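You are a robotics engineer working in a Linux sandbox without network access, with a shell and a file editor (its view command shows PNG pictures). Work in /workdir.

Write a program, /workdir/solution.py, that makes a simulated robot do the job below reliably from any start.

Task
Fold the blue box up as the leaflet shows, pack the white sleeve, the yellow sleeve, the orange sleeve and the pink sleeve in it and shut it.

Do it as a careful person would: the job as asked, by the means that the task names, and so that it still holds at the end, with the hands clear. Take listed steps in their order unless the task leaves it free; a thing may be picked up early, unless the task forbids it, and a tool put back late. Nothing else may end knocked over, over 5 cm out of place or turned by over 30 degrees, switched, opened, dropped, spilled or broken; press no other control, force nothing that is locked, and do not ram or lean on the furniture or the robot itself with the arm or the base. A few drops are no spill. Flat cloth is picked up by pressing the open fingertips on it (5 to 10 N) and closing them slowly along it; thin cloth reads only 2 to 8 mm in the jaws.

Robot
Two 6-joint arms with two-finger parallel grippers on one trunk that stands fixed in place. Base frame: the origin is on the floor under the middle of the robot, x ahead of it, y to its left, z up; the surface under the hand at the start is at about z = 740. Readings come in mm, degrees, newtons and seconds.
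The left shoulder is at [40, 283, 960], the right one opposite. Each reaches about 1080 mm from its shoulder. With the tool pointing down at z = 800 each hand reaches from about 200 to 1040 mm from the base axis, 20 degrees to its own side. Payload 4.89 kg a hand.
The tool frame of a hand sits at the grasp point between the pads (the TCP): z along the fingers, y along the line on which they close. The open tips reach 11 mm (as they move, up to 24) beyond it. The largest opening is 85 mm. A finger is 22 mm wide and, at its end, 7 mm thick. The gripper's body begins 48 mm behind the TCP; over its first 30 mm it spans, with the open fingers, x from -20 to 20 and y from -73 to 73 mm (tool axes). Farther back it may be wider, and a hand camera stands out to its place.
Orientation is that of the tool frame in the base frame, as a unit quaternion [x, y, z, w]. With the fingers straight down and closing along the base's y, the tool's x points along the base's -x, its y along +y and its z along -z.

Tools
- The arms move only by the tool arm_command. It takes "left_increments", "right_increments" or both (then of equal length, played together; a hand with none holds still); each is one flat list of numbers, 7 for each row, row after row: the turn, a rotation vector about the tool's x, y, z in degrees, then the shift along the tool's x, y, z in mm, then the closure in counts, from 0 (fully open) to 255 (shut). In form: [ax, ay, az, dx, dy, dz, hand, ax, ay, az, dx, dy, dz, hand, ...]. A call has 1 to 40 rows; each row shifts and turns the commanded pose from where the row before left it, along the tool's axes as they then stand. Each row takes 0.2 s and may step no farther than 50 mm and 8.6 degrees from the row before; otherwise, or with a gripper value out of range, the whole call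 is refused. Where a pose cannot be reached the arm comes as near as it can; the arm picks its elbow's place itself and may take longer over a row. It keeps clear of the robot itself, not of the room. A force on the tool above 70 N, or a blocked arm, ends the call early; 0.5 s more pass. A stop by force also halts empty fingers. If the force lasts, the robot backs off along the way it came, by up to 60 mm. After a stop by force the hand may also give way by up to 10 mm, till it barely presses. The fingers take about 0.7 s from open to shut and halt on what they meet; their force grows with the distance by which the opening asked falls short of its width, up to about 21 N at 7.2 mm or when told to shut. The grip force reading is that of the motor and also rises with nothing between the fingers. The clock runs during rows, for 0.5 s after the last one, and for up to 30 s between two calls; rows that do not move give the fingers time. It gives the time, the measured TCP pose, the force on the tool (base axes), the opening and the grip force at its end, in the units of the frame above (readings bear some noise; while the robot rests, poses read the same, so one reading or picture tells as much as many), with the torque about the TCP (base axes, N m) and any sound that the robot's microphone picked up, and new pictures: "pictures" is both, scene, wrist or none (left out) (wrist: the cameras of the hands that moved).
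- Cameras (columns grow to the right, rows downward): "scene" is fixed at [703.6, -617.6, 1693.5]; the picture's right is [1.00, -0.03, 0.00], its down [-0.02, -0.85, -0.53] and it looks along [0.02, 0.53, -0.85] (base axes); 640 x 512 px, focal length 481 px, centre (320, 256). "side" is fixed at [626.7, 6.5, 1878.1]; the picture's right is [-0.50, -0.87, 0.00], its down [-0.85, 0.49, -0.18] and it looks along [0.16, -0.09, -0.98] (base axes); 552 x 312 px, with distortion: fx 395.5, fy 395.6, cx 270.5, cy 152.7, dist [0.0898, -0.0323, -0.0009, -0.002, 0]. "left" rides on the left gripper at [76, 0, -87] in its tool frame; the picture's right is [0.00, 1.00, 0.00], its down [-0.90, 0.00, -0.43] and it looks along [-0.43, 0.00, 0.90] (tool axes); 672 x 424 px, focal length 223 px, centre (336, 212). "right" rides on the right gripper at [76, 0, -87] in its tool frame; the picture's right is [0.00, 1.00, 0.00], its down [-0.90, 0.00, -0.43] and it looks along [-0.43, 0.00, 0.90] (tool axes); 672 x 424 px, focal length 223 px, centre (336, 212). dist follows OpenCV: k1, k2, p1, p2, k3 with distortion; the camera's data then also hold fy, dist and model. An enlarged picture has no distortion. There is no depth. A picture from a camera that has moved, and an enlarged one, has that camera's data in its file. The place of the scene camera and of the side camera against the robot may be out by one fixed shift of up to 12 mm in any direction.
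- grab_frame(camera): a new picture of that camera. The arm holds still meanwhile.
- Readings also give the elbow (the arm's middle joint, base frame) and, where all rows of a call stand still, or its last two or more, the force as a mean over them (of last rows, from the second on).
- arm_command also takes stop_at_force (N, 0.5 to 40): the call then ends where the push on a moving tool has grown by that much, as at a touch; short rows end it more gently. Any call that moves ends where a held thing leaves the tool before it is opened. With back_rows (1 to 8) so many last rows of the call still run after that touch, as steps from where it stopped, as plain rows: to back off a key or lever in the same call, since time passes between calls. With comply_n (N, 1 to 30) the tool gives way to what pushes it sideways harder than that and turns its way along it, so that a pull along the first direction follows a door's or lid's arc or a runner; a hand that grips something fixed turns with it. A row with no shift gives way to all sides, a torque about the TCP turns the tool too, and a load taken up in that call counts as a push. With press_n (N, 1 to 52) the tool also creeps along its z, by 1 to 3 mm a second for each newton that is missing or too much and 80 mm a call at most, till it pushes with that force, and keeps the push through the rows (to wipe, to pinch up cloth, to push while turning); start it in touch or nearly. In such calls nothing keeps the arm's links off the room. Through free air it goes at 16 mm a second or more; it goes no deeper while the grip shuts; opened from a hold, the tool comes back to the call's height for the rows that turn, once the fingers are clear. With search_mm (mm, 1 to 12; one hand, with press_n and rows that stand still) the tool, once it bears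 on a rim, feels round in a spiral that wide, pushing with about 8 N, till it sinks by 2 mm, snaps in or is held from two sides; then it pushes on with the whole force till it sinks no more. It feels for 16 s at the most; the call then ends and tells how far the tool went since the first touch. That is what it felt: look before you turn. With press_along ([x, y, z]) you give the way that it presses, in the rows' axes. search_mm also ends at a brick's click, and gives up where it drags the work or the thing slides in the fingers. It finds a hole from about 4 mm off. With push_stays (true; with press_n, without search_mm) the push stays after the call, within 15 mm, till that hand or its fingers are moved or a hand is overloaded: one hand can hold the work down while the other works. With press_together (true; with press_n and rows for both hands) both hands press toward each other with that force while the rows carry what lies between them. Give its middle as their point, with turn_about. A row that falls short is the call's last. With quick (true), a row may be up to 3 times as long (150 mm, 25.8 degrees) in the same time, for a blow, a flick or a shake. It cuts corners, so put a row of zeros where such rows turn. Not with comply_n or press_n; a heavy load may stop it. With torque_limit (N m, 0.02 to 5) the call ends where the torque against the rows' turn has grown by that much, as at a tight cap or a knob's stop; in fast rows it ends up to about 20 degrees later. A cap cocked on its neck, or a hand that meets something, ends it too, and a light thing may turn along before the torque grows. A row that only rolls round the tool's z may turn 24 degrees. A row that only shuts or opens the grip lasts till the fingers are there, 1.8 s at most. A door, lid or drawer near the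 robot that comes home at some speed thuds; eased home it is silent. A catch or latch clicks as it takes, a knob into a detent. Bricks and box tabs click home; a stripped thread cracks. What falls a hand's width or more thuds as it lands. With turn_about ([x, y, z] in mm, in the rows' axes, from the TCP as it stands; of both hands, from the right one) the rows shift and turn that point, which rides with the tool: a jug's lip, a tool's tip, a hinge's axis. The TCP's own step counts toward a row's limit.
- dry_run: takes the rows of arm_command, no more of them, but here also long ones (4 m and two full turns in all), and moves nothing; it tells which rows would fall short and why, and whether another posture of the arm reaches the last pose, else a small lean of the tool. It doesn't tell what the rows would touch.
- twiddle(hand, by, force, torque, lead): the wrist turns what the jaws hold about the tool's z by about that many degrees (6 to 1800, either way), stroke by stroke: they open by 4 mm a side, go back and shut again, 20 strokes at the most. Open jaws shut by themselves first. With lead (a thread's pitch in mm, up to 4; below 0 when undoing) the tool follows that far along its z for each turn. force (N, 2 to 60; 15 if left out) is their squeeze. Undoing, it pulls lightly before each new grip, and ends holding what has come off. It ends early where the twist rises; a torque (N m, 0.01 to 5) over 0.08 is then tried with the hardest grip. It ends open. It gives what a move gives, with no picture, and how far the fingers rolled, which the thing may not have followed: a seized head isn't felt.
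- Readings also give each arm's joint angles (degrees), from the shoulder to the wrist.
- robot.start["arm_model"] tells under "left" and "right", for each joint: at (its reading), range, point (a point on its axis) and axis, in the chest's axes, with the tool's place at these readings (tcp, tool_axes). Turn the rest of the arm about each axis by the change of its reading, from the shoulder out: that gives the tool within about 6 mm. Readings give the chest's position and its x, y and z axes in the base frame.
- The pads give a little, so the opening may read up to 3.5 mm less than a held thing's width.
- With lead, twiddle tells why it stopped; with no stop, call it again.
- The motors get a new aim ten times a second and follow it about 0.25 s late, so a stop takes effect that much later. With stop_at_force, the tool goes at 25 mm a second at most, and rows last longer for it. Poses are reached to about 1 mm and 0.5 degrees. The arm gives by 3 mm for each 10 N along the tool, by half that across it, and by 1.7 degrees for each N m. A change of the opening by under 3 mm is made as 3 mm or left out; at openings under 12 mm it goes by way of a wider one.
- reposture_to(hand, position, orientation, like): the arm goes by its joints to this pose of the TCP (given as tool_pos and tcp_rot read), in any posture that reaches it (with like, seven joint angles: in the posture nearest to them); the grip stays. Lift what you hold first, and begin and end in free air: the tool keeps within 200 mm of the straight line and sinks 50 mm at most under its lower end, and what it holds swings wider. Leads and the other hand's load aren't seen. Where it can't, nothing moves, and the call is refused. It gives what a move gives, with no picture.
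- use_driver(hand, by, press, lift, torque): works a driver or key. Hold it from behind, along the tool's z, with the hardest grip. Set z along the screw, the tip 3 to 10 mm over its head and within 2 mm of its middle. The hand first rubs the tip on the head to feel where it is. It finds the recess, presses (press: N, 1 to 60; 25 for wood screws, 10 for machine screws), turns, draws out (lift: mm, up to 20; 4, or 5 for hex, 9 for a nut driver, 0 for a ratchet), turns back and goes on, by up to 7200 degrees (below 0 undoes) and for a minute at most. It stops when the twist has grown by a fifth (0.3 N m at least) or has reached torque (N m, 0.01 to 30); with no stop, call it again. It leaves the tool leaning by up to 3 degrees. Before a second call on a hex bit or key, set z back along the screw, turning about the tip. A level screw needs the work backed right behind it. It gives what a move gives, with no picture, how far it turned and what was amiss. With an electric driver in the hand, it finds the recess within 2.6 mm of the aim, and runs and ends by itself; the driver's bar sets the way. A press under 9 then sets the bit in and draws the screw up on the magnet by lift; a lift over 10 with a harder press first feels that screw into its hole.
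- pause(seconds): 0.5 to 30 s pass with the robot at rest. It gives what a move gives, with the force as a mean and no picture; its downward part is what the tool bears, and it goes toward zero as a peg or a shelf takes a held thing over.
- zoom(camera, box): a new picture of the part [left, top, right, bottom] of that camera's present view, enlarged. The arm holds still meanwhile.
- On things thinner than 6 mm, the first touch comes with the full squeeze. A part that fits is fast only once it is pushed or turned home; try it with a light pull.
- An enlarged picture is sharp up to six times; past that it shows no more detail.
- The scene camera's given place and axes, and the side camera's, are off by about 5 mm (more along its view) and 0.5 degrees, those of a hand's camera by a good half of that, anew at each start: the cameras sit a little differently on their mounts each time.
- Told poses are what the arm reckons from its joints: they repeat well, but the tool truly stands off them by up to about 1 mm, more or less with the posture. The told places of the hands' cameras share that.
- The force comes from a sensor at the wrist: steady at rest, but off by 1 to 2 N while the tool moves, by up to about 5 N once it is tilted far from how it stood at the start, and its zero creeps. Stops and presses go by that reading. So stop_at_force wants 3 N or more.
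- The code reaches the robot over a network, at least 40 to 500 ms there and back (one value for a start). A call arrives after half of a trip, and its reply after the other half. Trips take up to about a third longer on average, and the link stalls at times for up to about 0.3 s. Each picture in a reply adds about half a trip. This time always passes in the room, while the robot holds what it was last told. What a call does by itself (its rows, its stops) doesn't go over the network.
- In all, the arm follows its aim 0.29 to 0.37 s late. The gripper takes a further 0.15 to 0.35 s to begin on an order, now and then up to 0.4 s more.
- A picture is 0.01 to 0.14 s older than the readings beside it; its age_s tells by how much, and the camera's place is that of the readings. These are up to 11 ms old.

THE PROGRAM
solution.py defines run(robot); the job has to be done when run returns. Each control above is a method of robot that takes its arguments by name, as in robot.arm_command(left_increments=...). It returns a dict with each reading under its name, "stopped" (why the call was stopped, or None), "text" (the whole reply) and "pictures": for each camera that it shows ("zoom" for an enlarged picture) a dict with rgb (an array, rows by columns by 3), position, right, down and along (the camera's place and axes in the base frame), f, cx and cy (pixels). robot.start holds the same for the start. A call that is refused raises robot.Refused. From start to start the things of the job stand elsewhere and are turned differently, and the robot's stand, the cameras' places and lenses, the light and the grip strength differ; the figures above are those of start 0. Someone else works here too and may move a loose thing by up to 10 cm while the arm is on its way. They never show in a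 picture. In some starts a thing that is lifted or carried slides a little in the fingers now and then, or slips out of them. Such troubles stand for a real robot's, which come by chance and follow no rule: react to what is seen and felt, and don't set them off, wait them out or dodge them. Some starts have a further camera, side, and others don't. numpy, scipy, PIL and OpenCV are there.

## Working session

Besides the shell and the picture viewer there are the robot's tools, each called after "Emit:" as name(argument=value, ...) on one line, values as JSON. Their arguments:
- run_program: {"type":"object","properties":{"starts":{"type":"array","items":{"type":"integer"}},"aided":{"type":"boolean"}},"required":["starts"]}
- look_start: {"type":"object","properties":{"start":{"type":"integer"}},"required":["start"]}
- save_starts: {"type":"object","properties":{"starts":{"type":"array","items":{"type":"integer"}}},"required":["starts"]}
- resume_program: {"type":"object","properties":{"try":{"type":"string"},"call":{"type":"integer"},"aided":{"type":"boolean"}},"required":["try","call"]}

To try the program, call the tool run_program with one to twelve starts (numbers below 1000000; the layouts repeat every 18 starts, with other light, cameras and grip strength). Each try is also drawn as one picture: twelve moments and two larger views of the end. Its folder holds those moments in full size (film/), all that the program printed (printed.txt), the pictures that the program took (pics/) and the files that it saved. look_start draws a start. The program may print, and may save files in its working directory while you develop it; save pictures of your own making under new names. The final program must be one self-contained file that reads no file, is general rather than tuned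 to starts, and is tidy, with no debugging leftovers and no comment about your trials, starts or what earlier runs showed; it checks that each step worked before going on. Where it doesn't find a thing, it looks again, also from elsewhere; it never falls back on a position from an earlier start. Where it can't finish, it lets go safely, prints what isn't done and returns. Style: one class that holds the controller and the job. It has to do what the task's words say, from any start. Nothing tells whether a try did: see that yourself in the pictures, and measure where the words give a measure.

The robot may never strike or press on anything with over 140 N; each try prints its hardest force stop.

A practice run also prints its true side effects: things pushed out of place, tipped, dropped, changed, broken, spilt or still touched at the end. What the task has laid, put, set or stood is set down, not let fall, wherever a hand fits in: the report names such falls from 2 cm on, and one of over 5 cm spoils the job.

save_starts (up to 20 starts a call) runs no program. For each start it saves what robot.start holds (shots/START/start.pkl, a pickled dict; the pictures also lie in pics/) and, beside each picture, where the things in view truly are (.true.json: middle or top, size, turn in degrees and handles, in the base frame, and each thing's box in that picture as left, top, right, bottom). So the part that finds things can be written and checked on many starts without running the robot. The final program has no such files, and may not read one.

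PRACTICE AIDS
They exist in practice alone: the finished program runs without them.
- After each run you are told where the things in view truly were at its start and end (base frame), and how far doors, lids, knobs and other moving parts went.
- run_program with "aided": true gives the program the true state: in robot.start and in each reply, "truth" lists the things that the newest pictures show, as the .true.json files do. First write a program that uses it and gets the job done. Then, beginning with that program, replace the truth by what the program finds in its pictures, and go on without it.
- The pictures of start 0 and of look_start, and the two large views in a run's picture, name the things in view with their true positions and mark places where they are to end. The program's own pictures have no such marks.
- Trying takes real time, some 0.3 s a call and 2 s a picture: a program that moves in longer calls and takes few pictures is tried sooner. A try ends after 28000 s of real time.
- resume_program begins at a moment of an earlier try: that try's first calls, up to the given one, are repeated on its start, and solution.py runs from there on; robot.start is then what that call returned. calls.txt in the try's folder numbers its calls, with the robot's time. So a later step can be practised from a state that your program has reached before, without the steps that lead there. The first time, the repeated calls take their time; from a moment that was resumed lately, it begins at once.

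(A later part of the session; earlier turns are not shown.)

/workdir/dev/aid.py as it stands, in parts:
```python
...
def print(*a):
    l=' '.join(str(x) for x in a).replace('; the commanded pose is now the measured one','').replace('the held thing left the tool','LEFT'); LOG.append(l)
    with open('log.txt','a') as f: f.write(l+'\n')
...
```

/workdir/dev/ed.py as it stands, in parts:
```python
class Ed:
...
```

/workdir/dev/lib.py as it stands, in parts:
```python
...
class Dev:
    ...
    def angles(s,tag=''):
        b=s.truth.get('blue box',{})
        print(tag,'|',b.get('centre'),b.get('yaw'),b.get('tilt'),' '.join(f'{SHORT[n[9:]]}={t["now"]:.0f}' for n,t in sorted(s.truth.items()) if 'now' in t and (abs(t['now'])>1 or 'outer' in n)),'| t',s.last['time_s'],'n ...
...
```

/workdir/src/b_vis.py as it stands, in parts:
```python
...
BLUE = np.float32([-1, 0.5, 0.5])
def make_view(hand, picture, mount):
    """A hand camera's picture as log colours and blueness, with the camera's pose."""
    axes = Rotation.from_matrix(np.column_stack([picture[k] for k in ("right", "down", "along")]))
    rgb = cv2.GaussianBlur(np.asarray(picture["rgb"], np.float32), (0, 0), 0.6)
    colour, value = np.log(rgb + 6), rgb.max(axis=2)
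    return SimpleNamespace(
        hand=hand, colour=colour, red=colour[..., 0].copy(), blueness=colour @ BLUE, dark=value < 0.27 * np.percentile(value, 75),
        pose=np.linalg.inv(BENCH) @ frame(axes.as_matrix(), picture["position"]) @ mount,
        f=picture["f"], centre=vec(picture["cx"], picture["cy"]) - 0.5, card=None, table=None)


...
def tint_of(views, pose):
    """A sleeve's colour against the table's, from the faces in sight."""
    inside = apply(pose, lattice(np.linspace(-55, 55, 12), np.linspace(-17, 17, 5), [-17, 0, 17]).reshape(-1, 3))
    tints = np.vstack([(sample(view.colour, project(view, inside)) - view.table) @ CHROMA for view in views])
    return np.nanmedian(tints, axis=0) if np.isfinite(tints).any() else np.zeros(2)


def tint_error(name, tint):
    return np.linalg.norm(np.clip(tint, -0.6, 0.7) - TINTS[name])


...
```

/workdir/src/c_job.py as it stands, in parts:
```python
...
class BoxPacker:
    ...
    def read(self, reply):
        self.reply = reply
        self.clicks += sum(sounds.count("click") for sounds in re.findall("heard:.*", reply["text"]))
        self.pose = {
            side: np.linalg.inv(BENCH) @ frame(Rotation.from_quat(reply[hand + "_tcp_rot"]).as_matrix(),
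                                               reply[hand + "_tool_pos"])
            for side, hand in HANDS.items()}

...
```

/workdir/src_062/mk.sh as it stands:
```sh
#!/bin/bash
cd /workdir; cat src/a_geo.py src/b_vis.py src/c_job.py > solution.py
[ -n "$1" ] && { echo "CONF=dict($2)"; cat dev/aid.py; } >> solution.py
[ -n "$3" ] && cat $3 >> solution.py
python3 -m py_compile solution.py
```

```bash
cd /workdir && sed -n 700,1120p solution.py
```

```text
    def grip(self, side, opening, wait=3):
        self.go(side, self.here(side), opening, wait=wait)

    def fly(self, goals, opening=None, height=150, base=None):
        """Takes the hands up to a height, across, and down to their goals."""
        paths = {}
        for side, goal in goals.items():
            start = self.here(side, base)
            start, end = (moved(pose, z=max(0, height - pose[2, 3])) for pose in (start, goal))
            middle = between(start, end, 0.5)
            if apart(start, end)[1] > 110:
                middle[:3, :3] = lean()
            paths[side] = [(start, self.opening[side]), middle, end, goal]
        self.move(paths, opening, base, step=45, turn=8.3)

    def touch_down(self, goals, opening, height=110):
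        self.fly({side: moved(goal, z=70) for side, goal in goals.items()}, opening, height)
        if not self.move({side: moved(goal, z=7) for side, goal in goals.items()}, step=10, stop_at_force=6):
            raise RuntimeError("something is in the way of the fingers")
        self.move({side: moved(goal, z=-2) for side, goal in goals.items()}, step=4)

    def bear_down(self, side, force):
        """Has a hand push straight down, and keep doing so while the other one works."""
        down = -self.aimed[side][2, :3]
        for _ in range(3):
            self.go(side, self.here(side), wait=4, press_n=force, press_along=down.tolist(), push_stays=True)
            if self.support(side) > 0.6 * force:
                return
        raise RuntimeError("the fingers do not feel the card")

    def lift_off(self, side, rise):
        self.aimed[side] = self.pose[side]
        start = self.here(side)
        self.go(side, [moved(start, z=14), moved(start, z=rise)])
        self.settle(side)

    def hold(self, side, u, v, axes, opening, force=15, height=110):
        """Holds card down that lies on the table."""
        low_corner = 11 * abs(axes[2, 0]) + 7 * abs(axes[2, 1])
        self.touch_down({side: tips_at((u, v, CARD + low_corner), axes, opening)}, opening, height)
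        self.bear_down(side, force)
        self.holder = side

    def hold_floor(self, side):
        """Has this hand hold the box's floor down, and the other one free."""
        if self.holder != side:
            self.let_go()
            self.fly({-side: self.near_view(-side)}, 0)
            self.hold(side, 45 * side, 5, lean(), 36 if self.locked else 50, height=160)

    def hold_ears(self, side):
        """Has this hand hold both ears of its side down, which draws the front and back walls upright.

        It swings them into the box meanwhile, so that its push also keeps the box from tipping.
        """
        def on_ears(u, v, z):
            return tips_at((u * side, v, z), lean(camera=(side, 0, 0)), FULL_OPENING)

        self.let_go()
        self.fly({side: on_ears(113, 7, 86)}, FULL_OPENING)
        self.go(side, [on_ears(112, 7, 73), on_ears(112, 3, 64), on_ears(98, 1, 62), on_ears(85, 0, 60),
                       on_ears(84, 0, 55)], step=6)
        self.bear_down(side, 15)
        if self.tips(side)[2] < 40:
            raise RuntimeError("the fingers slipped off the ears")
        self.holder = side
        self.angles.update(front=90, back=90)

    def let_go(self, rise=130):
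        if self.holder:
            self.lift_off(self.holder, rise)
            self.holder = None

    def withdraw(self):
        """Puts back what is carried, and backs the hands out: last the one that holds the box down."""
        self.put_back()
        for side in sorted(HANDS, key=lambda side: side == self.holder):
            self.aimed[side] = start = self.pose[side]
            if start[2, 3] < 320:
                self.grip(side, min(FULL_OPENING, self.width(side) + 14))
                self.go(side, start @ frame(origin=(0, 0, -70)), base=WORLD, step=15)
        self.holder = None
        self.fly({side: self.high_view(side) for side in HANDS}, 0, 200)

    # -------------------------------------------------------------- looking

    @staticmethod
    def near_view(side, v=-10):
        return vantage(vec(270 * side, v, 300), (95 * side, v, 0))

    @staticmethod
    def high_view(side):
        return vantage(vec(340 * side, -100, 450), (0, 40, 50))

    def picture(self, side):
        return self.robot.grab_frame(camera=HANDS[side])["pictures"][HANDS[side]]

    def shoot(self, side):
        self.settle(side)
        view = make_view(side, self.picture(side), self.mount[side])
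        if side in self.colours:
            mark_card(view, *self.colours[side])
        return view

    def sweep(self, stations):
        """Pictures of the bench from both hands, at each (eye, target) of the right hand."""
        views = []
        for eye, target in stations:
            self.fly({side: vantage(vec(*eye) * (side, 1, 1), vec(*target) * (side, 1, 1)) for side in HANDS},
                     0, 300, WORLD)
            views += [self.shoot(side) for side in HANDS]
        return views

    def survey(self):
        """Finds the blank, the table and the sleeves, and sets the cameras right by the blank."""
        views = self.sweep(SURVEY)
        for side in HANDS:
            self.colours[side] = learn_colours([view for view in views if view.hand == side])
        for view in views:
            mark_card(view, *self.colours[view.hand])
        rough = search_box(views, planar(0, 660, 0), {}, 240, 180)
        box, _, mounts, share = fit_box(views, rough, {}, {}, calibrate=True)
        if share < 0.75:
            raise RuntimeError("the blank was not found")
        self.box = box
        for view in views:
            view.pose = view.pose @ mounts[view.hand]
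        self.mount = {side: self.mount[side] @ mounts[side] for side in HANDS}
        self.edge, left, right = find_table(views)
        self.table = np.array([(left, self.edge), (right, self.edge + 520)])
        self.name_sleeves(views)

    def on_table(self, points, margin):
        return ((points[..., :2] > self.table[0] + margin) & (points[..., :2] < self.table[1] - margin)).all(axis=-1)

    def free_of(self, sleeves):
        """The part of the map that is on the table and not at one of these sleeves."""
        taken = distance_map([rectangle(pose, *SLEEVE[:2]) for pose in sleeves]) < 10
        return self.on_table(MAP, 5) & ~taken

    def name_sleeves(self, views):
        names = [name for name in SLOTS if name not in self.packed]
        found = find_sleeves(views, self.free_of(self.box @ pose for pose in self.packed.values()), len(names))
        if len(found) < len(names):
            raise RuntimeError("a sleeve was not found")
        unlike = [[tint_error(name, tint) for _, tint in found] for name in names]
        self.sleeves = {names[i]: found[k][0] for i, k in zip(*linear_sum_assignment(unlike))}

    def look(self, eyes, scans=None, height=150):
        """Measures the box from these tool poses; scans gives the creases in doubt and their ranges."""
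        self.fly(eyes, 0, height)
        before = self.box
        if not self.locate([self.shoot(side) for side in eyes], scans or {}):
            raise RuntimeError("the box does not show as it should")
        if self.holder and apart(before, self.box)[0] > 30:
            raise RuntimeError("the box has moved")

    def find_box_again(self):
        """After a mishap, finds the box and how the creases stand that were being bent."""
        self.fly({side: self.high_view(side) for side in HANDS}, 0, 200)
        views = [self.shoot(side) for side in HANDS]
        if not (self.locate(views, self.doubts) or self.locate(views + self.sweep(SURVEY[1:]), self.doubts, 0.5)):
            raise RuntimeError("the box was not found")

    def locate(self, views, scans, least=0.68):
        """Fits the box to the pictures: from where it was, then from where a search puts it."""
        loose = {"lid", *scans, *(name for name in ("front", "back") if name in self.angles and not self.locked)}

        def fit(box, angles, scans):
            return fit_box(views, box, scan_creases(views, box, angles, scans),
                           {name: 6 if name in loose else 1.5 for name in list(PANELS)[1:]})

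        fits = [fit(self.box, self.angles, scans)]
        if fits[0][-1] < 0.8:
            scans = {**scans, "lid": scans.get("lid", self.angles.get("lid", 0) + vec(-16, 16))}
            fits.append(fit(self.box, self.angles, scans))
            if len(views) > 1:
                fits.append(fit(search_box(views, self.box, self.angles, 150, 50), self.angles, scans))
                fits.append(fit(*fits[-1][:2], scans))
        box, angles, _, share = max(fits, key=lambda fit: fit[-1])
        if share > least:
            self.box = box
            self.angles.update({name: angles[name] for name in loose})
        return share > least

    def expect(self, name, low, high=180):
        if not low <= self.angles[name] <= high:
            raise RuntimeError(f"the crease {name} stands at {self.angles[name]:.0f} degrees")

    # -------------------------------------------------------------- carrying sleeves

    def refind(self, name, views):
        """Finds a sleeve again near where it lay, else anywhere; gives how far it has moved."""
        old = self.sleeves[name]
        others = [pose for other, pose in self.sleeves.items() if other != name]
        others += [self.box @ pose for pose in self.packed.values()]
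        region = self.free_of(others) & (np.linalg.norm(MAP - old[:3, 3], axis=-1) < 140)
        found = [pose for pose, tint in find_sleeves(views, region, 3)
                 if tint_error(name, tint) < 0.65 and all(apart(pose, other)[0] > 30 for other in others)]
        if found:
            self.sleeves[name] = found[0]
            return apart(old, found[0])[0]
        self.name_sleeves(self.sweep([((330, 560, 400), (330, 640, 0)), ((500, 700, 430), (410, 700, 0))]))
        return np.inf

    @staticmethod
    def grip_on(sleeve, tips):
        """The tool pose that grips a lying sleeve with the fingertips at this height."""
        along = sleeve[:3, 0] * (1, 1, 0)
        along *= np.sign(along @ (0.15 * np.sign(sleeve[0, 3]), -1, 0))
        return tips_at((*sleeve[:2, 3], tips), lean(camera=along), SLEEVE[1])

    @staticmethod
    def true_grasp(tips):
        """The pose of a sleeve so gripped, in the tool's frame."""
        return frame(np.diag([1.0, -1, -1]), (0, 0, reach(SLEEVE[1]) + tips - SLEEVE[2] / 2))

    def pick(self, name, tips):
        """Grips a sleeve by its middle, only near its top if it fell in or beside the box; gives the hand."""
        for _ in range(6):
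            side = LEFT if self.sleeves[name][0, 3] < 0 else RIGHT
            self.fly({side: moved(self.grip_on(self.sleeves[name], tips), z=100)}, 62, 150, WORLD)
            view = self.shoot(side)
            if self.refind(name, [view]) > 25:
                continue
            cramped = self.locked and apart(self.sleeves[name], self.box)[0] < 170
            height, opening = (33, 52) if cramped else (tips, 62)
            grip, grasp = self.grip_on(self.sleeves[name], height), self.true_grasp(height)
            self.go(side, moved(grip, z=(75 if cramped else 60) - height), opening, base=WORLD)
            if self.go(side, grip, base=WORLD, step=10, stop_at_force=5):
                self.grip(side, 36)
                if self.take_up(side, name, grasp, print_on(view, grip @ grasp)):
                    return side
                self.grip(side, opening)
            self.lift_off(side, 90)
        raise RuntimeError(f"the {name} sleeve could not be gripped")

    def take_up(self, side, name, grasp, pattern):
        """Checks that the sleeve seen from above is in the fingers, and notes how its print looks there."""
        if abs(self.width(side) - SLEEVE[1]) > 4:
            return False
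        view = self.shoot(side)
        tool = self.pose[side]
        pose, likeness = climb(print_score(view, tool @ grasp, pattern), tool @ grasp, [((12, 1), (3, 1), (3, 1))])
        grasp[0, 3] = apply(np.linalg.inv(tool), pose[:3, 3])[0]
        if likeness > 0.45 and abs(grasp[0, 3]) < 10:
            self.load = SimpleNamespace(side=side, name=name, grasp=grasp, pattern=print_on(view, tool @ grasp))
        return self.load is not None

    def find_grasp(self, load):
        """Measures how a sleeve sits in the fingers by now; false if it is not there, or far askew."""
        if abs(self.width(load.side) - SLEEVE[1]) > 4:
            return False
        view = self.shoot(load.side)
        tool = self.pose[load.side]
        pose, likeness = fit_held_sleeve(view, tool @ load.grasp, load.pattern)
        if likeness > 0.5:
            load.grasp = np.linalg.inv(tool) @ pose
            load.grasp[1, 3] = 0
        return likeness > 0.5 and abs(load.grasp[0, 3]) < 25 and abs(load.grasp[2, 0]) < 0.25

    def carry(self, path, base=None, **options):
        """Takes the held sleeve along a path, allowing for how it has slid in the fingers by now."""
        if not self.find_grasp(self.load):
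            raise RuntimeError("the sleeve has slipped in the fingers")
        return self.go(self.load.side, [pose @ np.linalg.inv(self.load.grasp) for pose in path], base=base, **options)

    def set_down(self, goal, opening, base=None):
        """Lowers the held sleeve till it stands, and opens the fingers."""
        side = self.load.side
        self.carry([moved(goal, z=4), moved(goal, z=-1.5)], base, step=4, stop_at_force=4)
        if (self.here(side, base) @ self.load.grasp)[2, 3] > goal[2, 3] + 12:
            raise RuntimeError("the sleeve met something on its way down")
        self.sleeves[self.load.name] = self.pose[side] @ self.load.grasp
        self.load = None
        self.grip(side, opening, wait=2)

    def put_back(self):
        """Returns a carried sleeve to where it lay; if it has slipped out, notes where it fell."""
        load, self.load = self.load, None
        if load is None:
            return
        if abs(self.width(load.side) - SLEEVE[1]) < 4:
            grip = self.grip_on(self.sleeves[load.name], 0)
            goal = grip @ self.true_grasp(0) @ np.linalg.inv(load.grasp)
            self.fly({load.side: moved(goal, z=40)}, height=130, base=WORLD)
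            self.go(load.side, goal, base=WORLD, step=5, stop_at_force=4)
        fallen = self.pose[load.side] @ load.grasp
        self.sleeves[load.name] = planar(*fallen[:2, 3], yaw_of(fallen), SLEEVE[2] / 2)

    def clear_the_way(self):
        """Sets aside those sleeves that lie where the blank and the hands have to go."""
        goal = planar(0, self.edge + OVERHANG, 0)
        sweep = [apply(between(self.box, goal, share), outline(name))
                 for share in np.linspace(0, 1, 25) for name in PANELS]
        needed = distance_map(sweep + [apply(goal, WORK_ZONE)])
        for _ in range(8):
            in_the_way = [name for name, pose in self.sleeves.items() if room(needed, pose[None])[0] < 14]
            if not in_the_way:
                return
            self.set_aside(max(in_the_way, key=lambda name: abs(self.sleeves[name][0, 3])), needed)
        raise RuntimeError("a sleeve is still in the way")

    def set_aside(self, name, needed):
        tips = 14
        side = self.pick(name, tips)
        start = self.sleeves[name]
        others = distance_map([rectangle(pose, *SLEEVE[:2]) for other, pose in self.sleeves.items() if other != name])
        border = cv2.distanceTransform(self.on_table(MAP, 0).astype(np.uint8), cv2.DIST_L2, 5) * CELL

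        def score(poses):
            slack = np.min([room(needed, poses) - 24, room(others, poses) - 40, room(border, poses) - 20], axis=0)
            stretch = np.linalg.norm(poses[:, :2, 3] - (283 * side, 40), axis=1)
            return (np.minimum(slack, 12) - np.maximum(stretch - 820, 0)
                    - 0.03 * np.linalg.norm(poses[:, :3, 3] - start[:3, 3], axis=1))

        spot, _ = climb(score, planar(420 * side, self.edge + 260, 90, SLEEVE[2] / 2), [((220, 8), (200, 8), (60, 30))])
        if min(room(others, spot[None])[0], room(border, spot[None])[0]) < 10:
            raise RuntimeError(f"there is no room to set the {name} sleeve aside")
        start, goal = (self.grip_on(pose, tips) @ self.true_grasp(tips) for pose in (start, spot))
        path = np.array([between(start, goal, share) for share in np.linspace(0, 1, 15)])
        lift = 22 if room(others, path).min() > 20 else 66
        self.go(side, moved(self.here(side, WORLD), z=lift), base=WORLD, step=20)
        self.carry([moved(goal, z=lift)], WORLD, step=20)
        self.carry([moved(goal, z=14)], WORLD, step=15)
        self.set_down(goal, 62, WORLD)
        self.sleeves[name] = spot
        self.lift_off(side, 100)
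        self.refind(name, [self.shoot(side)])

    # -------------------------------------------------------------- folding the tray

    def bring_to_edge(self):
        """Slides the blank till its front hangs over the table's edge, where fingers get under it."""
        def on_card(side):
            u = 45 if ("outer", side) in self.angles else 195 if "front" in self.angles else 145
            return tips_at((u * side, 25, CARD), lean(), 20)

        goal = planar(0, self.edge + OVERHANG, 0)
        self.let_go()
        for _ in range(6):
            square = np.linalg.inv(self.box) @ planar(*self.box[:2, 3], 0)
            self.look({side: square @ self.near_view(side, -10 if self.angles.get("front") else 70) for side in HANDS})
            if abs(self.box[0, 3]) < 25 and all(abs(self.overhang(side) - 35) < 8 for side in HANDS):
                return
            self.touch_down({side: on_card(side) for side in HANDS}, 20, 140)
            held = {side: moved(self.here(side), z=-5) for side in HANDS}
            self.move(held, step=4)
            self.both(lambda side: [between(self.box, goal, share) @ held[side] for share in np.linspace(0, 1, 7)],
                      base=WORLD, step=12, turn=3)
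            self.box = goal
            self.both(lambda side: moved(held[side], z=25), step=10)
        raise RuntimeError("the blank does not slide to the table's edge")

    def keep_at_edge(self, side=0):
        if not 24 < self.overhang(side) < 50:
            self.bring_to_edge()

    def overhang(self, side):
        """How far the front corner of a side flap stands out beyond the table's edge."""
        return self.edge - apply(self.box, (240.5 * side, -73.5, 0))[1]

    def start_back_crease(self):
        """Tips the floor up against the held back wall, which then stands off the table."""
        self.doubts = {"back": (0, 60)}
        self.keep_at_edge()
        self.hold(LEFT, -60, 115, lean(-0.6, 0, (-1, 0, 0)), 0, force=11, height=150)

        def under_front(angle, out=0, slant=0.47):
            crease = vec(0, 78.3, CARD / 2)
            tipped = frame(rotation((-angle, 0, 0)), crease) @ frame(origin=-crease)
            return moved(tipped @ poke("front", (70, -140.5), {}, tipped[:3, :3].T @ lean(0, -slant), 20), v=-out)

        self.fly({RIGHT: moved(under_front(0, 25, 0.25), z=-6)}, 0)
        self.go(RIGHT, [moved(under_front(0), z=-6)] + [under_front(a) for a in span(0, 55, 3)])
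        self.go(RIGHT, [under_front(a, max(0, 36 - a) * 1.3, np.interp(a, [14, 36], [0.3, 0.47]))
                        for a in span(55, 14, 3)] + [under_front(14, 45, 0.2)])
        self.let_go(20)
        self.fly({RIGHT: self.near_view(RIGHT, 40)})
        self.hold(LEFT, -30, 5, lean(0, -0.2), 50, height=130)
        self.angles["back"] = 20
        self.look({RIGHT: self.near_view(RIGHT, 40)}, self.doubts)
        self.expect("back", 12)

    def raise_back_wall(self):
        """Pushes the lid over by its wing, first with the floor held, then well past upright."""
        def under_wing(angle):
            axes = lean(min(1.2, 0.55 + angle * 0.012), 0.25, (-1, 0, 0))
            return poke("lid", (157, 215), {"back": angle}, axes, 20 + max(0, angle - 90) * 0.6)

        self.doubts = {"back": (10, 100)}
        if not self.holder:
            self.hold(LEFT, -30, 5, lean(0, -0.2), 50)
        self.fly({RIGHT: moved(under_wing(10), u=25)}, 0, 120)
        self.go(RIGHT, [under_wing(a) for a in (*span(10, 106, 6), *span(106, 32, 12))])
        self.let_go(80)
        self.hold(LEFT, -212, 20, lean(-0.5, 0, (-1, 0, 0)), FULL_OPENING, height=100)
        self.go(RIGHT, [under_wing(a) for a in span(32, 156, 6)], wait=10)
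        self.go(RIGHT, [under_wing(a) for a in span(156, 64, 10)]
                + [moved(under_wing(64), u=60), moved(under_wing(64), u=70, v=-200, z=30)])
        self.let_go()
        self.angles.update(back=76, lid=8)
        self.look({side: self.near_view(side) for side in HANDS}, self.doubts)
        self.expect("back", 62, 100)

    def raise_front_wall(self):
        def under_front(angle, slant=0.47):
            return poke("front", (85, -140.5), {"front": angle}, lean(0.3, -slant), 20 - max(0, angle - 60) * 0.07)

        self.doubts = {"front": (0, 100)}
        self.keep_at_edge()
        self.hold_floor(LEFT)
        self.fly({RIGHT: moved(under_front(0, 0.25), v=-25, z=-6)}, 0, 110)
        self.go(RIGHT, [moved(under_front(0), z=-6)] + [under_front(a) for a in span(0, 148)], wait=10)
        self.go(RIGHT, [under_front(a) for a in span(148, 65, 12)])
        self.angles["front"] = 80
        self.look({RIGHT: self.near_view(RIGHT)}, self.doubts)
        self.expect("front", 62, 100)

    def fold_ears(self, side):
```

```bash
cd /workdir && sed -n 1120,1520p solution.py
```

```text
    def fold_ears(self, side):
        """Bends both ears of one side far into the box, from where they spring back to square."""
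        front, back = ("front ear", side), ("back ear", side)
        self.doubts = {front: (0, 90), back: (0, 90)}
        self.hold_floor(-side)
        self.look({side: self.near_view(side)})
        walls = {"front": self.angles["front"] + 2, "back": self.angles["back"]}

        def on_front_ear(angle):
            return poke(front, (165 * side, -108), {**walls, front: angle}, lean(0.3 * side, -0.1))

        def on_back_ear(angle):
            share = np.clip((angle - 30) / 100, 0, 1)
            axes = lean((0.9 - 0.6 * share) * side, 0.2 - 0.45 * share)
            return poke(back, (168 * side, 108), {**walls, back: angle}, axes)

        self.fly({side: on_front_ear(-14)}, 0, 105)
        self.go(side, [on_front_ear(a) for a in span(-14, 162, 10)], wait=5)
        behind = on_back_ear(-14)
        self.go(side, [on_front_ear(a) for a in span(162, 70, 15)]
                + [moved(behind, u=60 * side, v=-110), moved(behind, u=45 * side), behind])
        self.go(side, [on_back_ear(a) for a in span(-14, 162, 10)], wait=5)
        self.go(side, [on_back_ear(a) for a in span(162, 70, 15)])
        self.angles.update({front: 85, back: 85})
        self.look({side: self.near_view(side)}, self.doubts)
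        self.expect(front, 60)
        self.expect(back, 60)

    def raise_side_wall(self, side):
        """Lifts a side flap between the fingers, then pinches it and creases it along its top."""
        outer, top, gap = ("outer", side), ("top", side), 36
        self.doubts = {outer: (0, 70), top: (0, 90)}
        self.keep_at_edge(side)
        self.hold_floor(-side)
        self.look({side: self.near_view(side)})
        v = (self.edge - 19 - apply(self.box, (240 * side, 0, 0))[1]) / self.box[1, 1]

        def lifting(angle):
            share, axes = max(angle, 0) / 50, lean(0.84 * side)
            end = vec((113.2 + 127.3 * np.cos(np.radians(angle))) * side, v * (1 - np.clip(2 * share - 0.8, 0, 1)),
                      127.3 * np.sin(np.radians(angle)))
            upward = vec(-0.766 * side, 0, 0.643)
            return tips_at(end + axes[:, 2] * (15 + 26 * share ** 2) + gap / 2 * upward, axes, gap)

        def astride(wall, bend, opening=CARD, out=0, aside=0):
            pose = fold({outer: wall, top: bend})[top]
            return tips_at(apply(pose, ((176 + out) * side, 0, aside)), aim(-side * pose[:3, 0], NEAR), opening)

        self.fly({side: moved(lifting(-3), u=20 * side)}, gap, 60)
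        self.go(side, [lifting(a) for a in span(-3, 50, 5)]
                + [astride(a, 0, gap, 24, gap / 2 - 2) for a in span(50, 90)[1:]]
                + [astride(90, 0, gap, 0, gap / 2 - 6)])
        self.go(side, astride(90, 0), 0, wait=4)
        if not 0.9 < self.width(side) < 4:
            raise RuntimeError("the side wall is not in the fingers")
        self.go(side, [astride(90 - 79 * s, 102 * s) for s in np.linspace(0, 1, 13)], wait=4)
        self.go(side, [astride(11 + 31 * s, 102 - 52 * s) for s in np.linspace(0, 1, 6)])
        self.go(side, astride(42, 50, gap), gap, wait=2)
        self.go(side, astride(42, 50, gap, 80))
        self.angles.update({outer: 41, top: 50})
        self.look({side: self.near_view(side)}, self.doubts)
        self.expect(outer, 20)
        self.expect(top, 25)

    def lean_lid_back(self, side):
        """Bends the lid back a little, so that the inner walls pass it and its wings."""
        def on_lid(angle):
            return poke("lid", (70 * side, 270), {"back": 90, "lid": angle}, lean(0.6 * side, -1), face=1)

        self.fly({side: on_lid(22)}, 0, 220)
        self.go(side, [on_lid(a) for a in span(22, -26)], wait=3)
        self.go(side, [on_lid(a) for a in span(-26, 22, 12)])
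        self.angles["lid"] = -4

    @staticmethod
    def claw(side, wall, bend, wide=False):
        """Pose and opening with one fingertip on the inner wall and the other behind the outer wall."""
        inner = ("inner", side)
        pose = fold({("outer", side): wall, ("top", side): min(bend, 90), inner: max(0, bend - 90)})[inner]
        u, _, z = apply(pose, (np.interp(bend, [100, 150], [218, 234]) * side, 0, -4.5)) * (side, 1, 1)
        tilt, wall = np.radians([np.interp(wall + bend, [150, 180, 200, 212], [52, 24, 8, 0]), wall])
        opening = 68 if wide else ((114.5 - u) * np.sin(wall) + z * np.cos(wall)) / np.sin(wall + tilt) - 3.5
        u, z = (u, z) + (opening / 2 + 3.5) * vec(np.cos(tilt), -np.sin(tilt))
        return tips_at((u * side, 0, z), lean(np.tan(tilt) * side), opening), opening

    def roll_side_wall(self, side):
        """Rolls the inner wall down over the ears, which the front and back walls must keep low."""
        outer, top, inner = (("outer", side), ("top", side), ("inner", side))

        def stroke(*stations, wide=False):
            return [self.claw(side, *(vec(*a) + (vec(*b) - a) * share), wide) for a, b in zip(stations, stations[1:])
                    for share in np.linspace(0, 1, int(np.abs(vec(*b) - a).max() / 5) + 2)]

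        self.doubts = {"back": (54, 90), "front": (66, 90), outer: (10, 90), top: (30, 180)}
        if self.locked:
            self.hold_floor(-side)
        else:
            self.hold_ears(-side)
        self.lean_lid_back(side)
        self.look({side: self.near_view(side)}, {outer: (10, 90)})
        wall, bend = self.angles[outer], self.angles[top]
        if wall < 80:
            hooked = max(bend + 8, 66)
            hook = 152 - hooked, hooked
            start, wide = self.claw(side, wall - 12, bend - 5, True)
            self.fly({side: start}, wide, 140)
            self.go(side, stroke((wall - 12, bend - 5), hook, wide=True), wait=1)
            end, narrow = self.claw(side, *hook)
            self.go(side, [(between(self.here(side), end, share), wide + share * (narrow - wide))
                           for share in np.linspace(0, 1, 6)], wait=1)
            self.go(side, stroke(hook, (89, max(hooked, 90)), (89, 165)), stop_at_force=20)
            if self.tips(side)[2] > 28:
                raise RuntimeError("the inner wall is stuck")
        else:
            self.fly({side: self.on_wall(side, 16)}, 36)
        self.close_wall(side)
        self.seat_tabs(side)
        self.angles.update(dict.fromkeys(("front", "back", ("front ear", side), ("back ear", side), outer, top, inner), 90))
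        self.locked = True

    @staticmethod
    def on_wall(side, z, slant=0):
        return tips_at((111 * side, 0, z), lean(slant * side))

    def close_wall(self, side):
        """Squeezes the inner wall against the outer one; rocking the fingers eases its tabs over the floor."""
        self.go(side, self.on_wall(side, 11), 0, wait=4)
        for slant in (0.1, 0.14, 0.18):
            if self.width(side) > 8:
                self.go(side, [self.on_wall(side, 13, slant), self.on_wall(side, 13)], turn=2, wait=1)

    def seat_tabs(self, side):
        """Wipes the inner wall down till its tabs find their slots, and presses till they click."""
        clicks = self.clicks
        for opening in (4.5, 3.5, 2.5):
            self.go(side, self.on_wall(side, 24), 20, wait=2)
            self.grip(side, opening, wait=4)
            if not 4 < self.width(side) < 9:
                raise RuntimeError("the inner wall does not close on the outer one")
            self.go(side, self.on_wall(side, 1), step=2)
            self.go(side, self.on_wall(side, 8), 24, wait=2)
            self.go(side, self.on_wall(side, 80))
            if self.clicks == clicks:
                self.grip(side, 0)
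                self.go(side, self.on_wall(side, 62), step=4)
                self.bear_down(side, 24)
                self.lift_off(side, 26)
            if self.clicks > clicks:
                return
            self.go(side, self.on_wall(side, 80), 24, wait=2)
        raise RuntimeError("the tabs do not click home")

    def move_tray(self):
        """Takes the tray by its side walls and slides it wholly onto the table."""
        self.let_go()
        self.look({side: self.near_view(side) for side in HANDS})
        self.fly({side: self.on_wall(side, 80) for side in HANDS}, 30)
        if not self.both(lambda side: self.on_wall(side, 35), step=10, stop_at_force=5):
            raise RuntimeError("the fingers met the tray's walls")
        self.both(lambda side: self.on_wall(side, 35), 0, wait=3)
        if not all(4 < self.width(side) < 9 for side in HANDS):
            raise RuntimeError("the tray's walls are not in the fingers")
        self.both(lambda side: [between(self.box, PACKING_PLACE, share) @ self.on_wall(side, 35)
                                for share in np.linspace(0, 1, 5)], base=WORLD, step=15, turn=3)
        self.box = PACKING_PLACE
        self.both(lambda side: self.on_wall(side, 35), 30, wait=2)
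        self.overview()
        shift, turn = apart(self.box, PACKING_PLACE)
        if shift > 25 or turn > 8:
            raise RuntimeError("the tray did not follow the hands")

    # -------------------------------------------------------------- packing

    @staticmethod
    def over(u, v=6, bottom=CARD):
        """A sleeve's pose in the box, or over it."""
        return planar(u, v, -90, bottom + SLEEVE[2] / 2)

    def pack(self, name):
        """Gets a sleeve into its slot, where it may already lie if it slipped out of the fingers."""
        slot = self.over(SLOTS[name])
        if apart(self.sleeves[name], self.box @ slot)[0] > 60 or not self.peek(RIGHT, {name: slot}):
            side = self.lay_in(name)
            if not self.peek(side, {name: slot}):
                raise RuntimeError(f"the {name} sleeve does not lie in its slot")
        del self.sleeves[name]

    def lay_in(self, name):
        """Lays a sleeve clear of the side walls and the front, where wings and flap go; gives the hand."""
        u = SLOTS[name]
        side = self.pick(name, 26 if len(self.packed) == len(SLOTS) - 1 else 20)
        self.go(side, moved(self.here(side), z=85), step=25)
        self.carry([self.over(290 * side, -15, 85)], step=25)
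        self.look({-side: self.near_view(-side)})
        self.carry([self.over(250 * side, -5, 80), self.over(u, -3, 80)], step=25)
        for _ in range(3):
            if self.carry([self.over(u, -2, 74), self.over(u, 0, 62), self.over(u, 2, 25), self.over(u, 5, 10)],
                          step=8, stop_at_force=5):
                self.set_down(self.over(u), 48)
                self.go(side, moved(self.here(side), z=55), step=15)
                return side
            self.lift_off(side, 15)
        raise RuntimeError(f"the {name} sleeve met something on its way down")

    def peek(self, side, expected):
        """Looks into the box; if these sleeves lie as expected, they count as packed."""
        u = np.mean([pose[0, 3] for pose in expected.values()])
        self.fly({-side: self.high_view(-side)})
        self.fly({side: vantage(vec(u, -95, 250), (u, -42, 0))}, 72, 100)
        view = self.shoot(side)
        self.fly({side: self.high_view(side)}, 0)
        fits = {name: fit_sleeve([view], self.box @ pose, 9, TOP_EDGES) for name, pose in expected.items()}
        if any(clarity < 0.3 or tint_error(name, tint_of([view], pose)) > 0.65 for name, (pose, clarity) in fits.items()):
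            return False
        self.packed.update({name: np.linalg.inv(self.box) @ pose for name, (pose, _) in fits.items()})
        return True

    def close_up_sleeves(self):
        """Pushes the first three sleeves together, with the tray held by its left wall."""
        def finger(u, z):
            return tips_at((u, 6, z), lean())

        self.fly({LEFT: tips_at((-111, 0, 80), lean()), RIGHT: finger(91, 80)}, 26)
        self.grip(RIGHT, 0)
        if not self.move({LEFT: tips_at((-111, 0, 50), lean()), RIGHT: finger(91, 30)}, step=10, stop_at_force=5):
            raise RuntimeError("the fingers met something beside the sleeves")
        self.grip(LEFT, 0)
        self.go(RIGHT, [finger(75, 25), finger(44, 25)], step=6)
        self.move({RIGHT: [(finger(52, 25), 0), (finger(52, 70), 0)], LEFT: (self.here(LEFT), 26)}, step=15)
        self.go(LEFT, moved(self.here(LEFT), z=40))
        self.fly({LEFT: self.high_view(LEFT)}, 0)
        row = zip(sorted(self.packed, key=SLOTS.get), (-78, -34, 10))
        if not self.peek(RIGHT, {name: self.over(u) for name, u in row}):
            raise RuntimeError("the sleeves do not lie side by side")

    # -------------------------------------------------------------- shutting

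    def overview(self, scans=None, height=150):
        self.look({side: self.high_view(side) for side in HANDS}, scans, height)

    def lid_angles(self):
        """The lid's and back wall's bend, as that of a lid on an upright wall."""
        return {"back": 90, "lid": self.angles["lid"] + self.angles["back"] - 90}

    def bend_wing(self, side):
        wing = ("wing", side)
        self.doubts = {wing: (0, 90)}
        self.overview()

        def astride(angle, opening=CARD, out=0):
            pose = fold({**self.lid_angles(), wing: angle})[wing]
            fingers = -pose[:3, :3] @ unit((0.6 * side, 1, 0))
            return tips_at(apply(pose, (130 * side, 250, 0)) - out * fingers, aim(fingers, side * pose[:3, 0]), opening)

        start = self.angles.get(wing, 0)
        self.fly({side: astride(start, 40, 50)}, 40, 250)
        self.go(side, astride(start))
        self.grip(side, 0)
        if not 0.9 < self.width(side) < 4:
            raise RuntimeError("the wing is not in the fingers")
        self.go(side, [astride(a) for a in span(start, 118)], wait=3)
        self.go(side, [astride(a) for a in span(118, 62)])
        self.grip(side, 25, wait=2)
        self.go(side, [astride(62, 25, 50), astride(30, 25, 110)])
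        self.angles[wing] = 61
        self.overview(self.doubts, 300)
        self.expect(wing, 42)

    def bend_flap(self):
        """Hooks the flap far over with one hand while a finger of the other backs the lid."""
        self.doubts = {"flap": (0, 100)}
        lid = self.lid_angles()

        def claw(angle, up=0, gap=0):
            panels = fold({**lid, "flap": angle})
            _, v, z = apply(panels["flap"], (0, np.interp(angle, [0, 60], [335, 340]), -CARD / 2))
            crease = apply(panels["lid"], (0, 294.9, 0))[1]
            front = v + np.interp(angle, [0, 20, 70, 100], [10, 7, 6, 0]) + gap
            opening = max(crease + np.interp(angle, [90, 130], [12, 2]) - front, 20)
            return tips_at((5, front + opening / 2, z + up), lean(camera=(1, 0, 0)), opening), opening

        def backing(angle, gap=0):
            return poke("lid", (-10, np.interp(angle, [20, 45, 80], [280, 262, 205])), lid, lean(-0.7, -2.1), 0, gap, 1)

        self.fly({LEFT: backing(0, 90)}, 0)
        self.go(LEFT, backing(0), step=15)
        start, opening = claw(0, gap=20)
        self.fly({RIGHT: start}, opening, 325)
        self.move({RIGHT: [claw(a) for a in span(0, 95, 5)], LEFT: [backing(a) for a in span(0, 95, 5)]})
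        self.go(LEFT, [moved(backing(95, 50), z=-10), moved(backing(95, 110), u=-40)])
        self.go(RIGHT, [claw(a) for a in span(95, 146)], wait=3)
        self.go(RIGHT, [claw(a) for a in span(146, 75, 12)] + [claw(75, 50)])
        self.go(LEFT, moved(self.here(LEFT), u=-150))
        self.angles["flap"] = 81
        self.overview(self.doubts, 200)
        self.expect("flap", 62)

    @staticmethod
    def fork(side, raised, out=0, back=0):
        """The pose whose open fingers straddle a wing's crease, with the lid so far from shut."""
        pose = fold({"back": 90, "lid": 90 - raised})["lid"]
        along, normal, outward = pose[:3, 1], -pose[:3, 2], vec(side, 0, 0)
        corner = unit(normal + outward)
        tilt = np.radians(np.interp(raised, [25, 90], [65, 30]))
        axes = aim(-corner * np.sin(tilt) - along * np.cos(tilt), along * np.sin(tilt) - corner * np.cos(tilt))
        point = apply(pose, (105 * side, 255, 0)) + corner * (11 * np.cos(tilt) - 24)
        return tips_at(point + outward * (out - 2) + normal * back, axes, 50)

    def shut(self):
        """Lowers the lid with its wings held in, guides the flap behind the front wall, and presses."""
        def on_lid(raised, gap=0):
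            return poke("lid", (-55, 235), {"back": 90, "lid": 90 - raised}, lean(-0.45, 0.15), 0, gap)

        def on_flap(raised, bend, depth=42, gap=0):
            angles = {"back": 90, "lid": 90 - raised, "flap": bend}
            return poke("flap", (15, 294.9 + depth), angles, lean(0.35, -0.75, (1, 0, 0)), 0, gap)

        self.doubts = {"lid": (-10, 92), ("wing", LEFT): (40, 90), ("wing", RIGHT): (40, 90), "flap": (50, 95)}
        raised = 90 - self.lid_angles()["lid"]
        self.fly({side: moved(self.fork(side, raised, 90, 8), z=30) for side in HANDS}, 50)
        self.both(lambda side: self.fork(side, raised, 25, 8))
        self.both(lambda side: self.fork(side, raised, 0, 8), step=8)
        self.both(lambda side: [self.fork(side, r) for r in span(raised, 27, 5)])

        self.go(LEFT, [self.fork(LEFT, 27, 15, 15), self.fork(LEFT, 27, 20, 50)])
        self.go(LEFT, on_lid(29, 40), 0, wait=2)
        self.go(LEFT, on_lid(28), step=8)
        self.go(RIGHT, [self.fork(RIGHT, 27, 15, 15), self.fork(RIGHT, 27, 40, 70)])
        self.fly({RIGHT: on_flap(29, 70, gap=10)}, 0, 170)
        self.go(RIGHT, [on_flap(29, bend) for bend in span(70, 111)])
        self.move({LEFT: [on_lid(r) for r in span(29, 17, 3)],
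                   RIGHT: [on_flap(r, 111, np.interp(r, [17, 24], [32, 42])) for r in span(29, 17, 3)]})
        self.go(RIGHT, moved(self.here(RIGHT), 20, -40, 40))
        self.go(LEFT, [on_lid(r) for r in span(17, -2, 3)], wait=3, stop_at_force=12)
        self.go(LEFT, on_lid(0, 40))
        self.angles.update({"lid": 90, "flap": 90, ("wing", LEFT): 90, ("wing", RIGHT): 90})
        self.overview(self.doubts)
        self.expect("lid", 84)

    # -------------------------------------------------------------- the whole

    def steps(self):
        return [
            ("find the blank and the sleeves", self.survey),
            ("set sleeves out of the way", self.clear_the_way),
            ("bring the blank to the table's edge", self.bring_to_edge),
            ("start the back crease", self.start_back_crease),
            ("raise the back wall", self.raise_back_wall),
            ("raise the front wall", self.raise_front_wall),
            ("fold the right ears in", self.fold_ears, RIGHT),
            ("fold the left ears in", self.fold_ears, LEFT),
            ("raise the left wall", self.raise_side_wall, LEFT),
            ("raise the right wall", self.raise_side_wall, RIGHT),
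            ("roll the left wall in", self.roll_side_wall, LEFT),
            ("roll the right wall in", self.roll_side_wall, RIGHT),
            ("move the tray back from the edge", self.move_tray),
            ("pack the white sleeve", self.pack, "white"),
            ("pack the yellow sleeve", self.pack, "yellow"),
            ("pack the orange sleeve", self.pack, "orange"),
            ("make room for the last sleeve", self.close_up_sleeves),
            ("pack the pink sleeve", self.pack, "pink"),
            ("bend the left wing", self.bend_wing, LEFT),
            ("bend the right wing", self.bend_wing, RIGHT),
            ("bend the flap", self.bend_flap),
            ("shut the box", self.shut),
        ]

    def attempt(self, title, action, *arguments):
        """Tries a step up to four times; after a failure, the hands back out and look afresh."""
        self.doubts = {}
        for earlier in range(4):
            try:
                if earlier and self.table is not None:
                    self.find_box_again()
                action(*arguments)
                return True
            except (RuntimeError, ValueError, self.robot.Refused) as error:
                print(f"Could not {title}: {error}.")
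                with suppress(RuntimeError, self.robot.Refused):
                    self.withdraw()
        return False

    def run(self):
        steps = self.steps()
        for index, step in enumerate(steps):
            if not self.attempt(*step):
                print("Not done: " + "; ".join(step[0] for step in steps[index:]) + ".")
                return
        print("The box is folded, packed and shut.")


def run(robot):
    BoxPacker(robot).run()
```

```bash
cd /workdir && cat dev/ed.py && python - <<'E'
import sys; sys.path.insert(0,'dev')
from ed import Ed
rep=Ed('b_vis.py')
rep('''        hand=hand, colour=colour, red=colour[..., 0].copy(), blueness=colour @ BLUE, dark=value < 0.27 * np.percentile(value, 75),
''','''        hand=hand, colour=colour, red=colour[..., 0].copy(), blueness=colour @ BLUE,
        dark=value < 0.27 * np.percentile(value, 75),
''')
rep=Ed('c_job.py')
rep('''        self.angles.update(dict.fromkeys(("front", "back", ("front ear", side), ("back ear", side), outer, top, inner), 90))
''','''        for crease in ("front", "back", ("front ear", side), ("back ear", side), outer, top, inner):
            self.angles[crease] = 90
''')
rep('''        if any(clarity < 0.3 or tint_error(name, tint_of([view], pose)) > 0.65 for name, (pose, clarity) in fits.items()):
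            return False
''','''        for name, (pose, clarity) in fits.items():
            if clarity < 0.3 or tint_error(name, tint_of([view], pose)) > 0.65:
                return False
''')
E
src/mk.sh && awk 'length>120{print FILENAME": "FNR": "length}' solution.py; python -c "import ast;ast.parse(open('solution.py').read())"; python - <<'E'
import re,ast
s=open('/workdir/solution.py').read()
t=ast.parse(s)
names=set()
for n in ast.walk(t):
    if isinstance(n,(ast.FunctionDef,)): names.add(n.name)
for n in t.body:
    if isinstance(n,ast.Assign):
        for x in n.targets:
            for y in ast.walk(x):
                if isinstance(y,ast.Name): names.add(y.id)
for k in sorted(names):
    if len(re.findall(r'\b'+k+r'\b',s))<2: print('unused',k)
E
rm -rf src_073; cp -r src src_073; cp solution.py src_073/solution_073.py
```

```text
class Ed:
    def __init__(s,p): s.p='/workdir/src/'+p; s.s=open(s.p).read()
    def __call__(s,a,b,n=1):
        assert s.s.count(a)==n,(a,s.s.count(a)); s.s=s.s.replace(a,b); open(s.p,'w').write(s.s)
unused __init__
```

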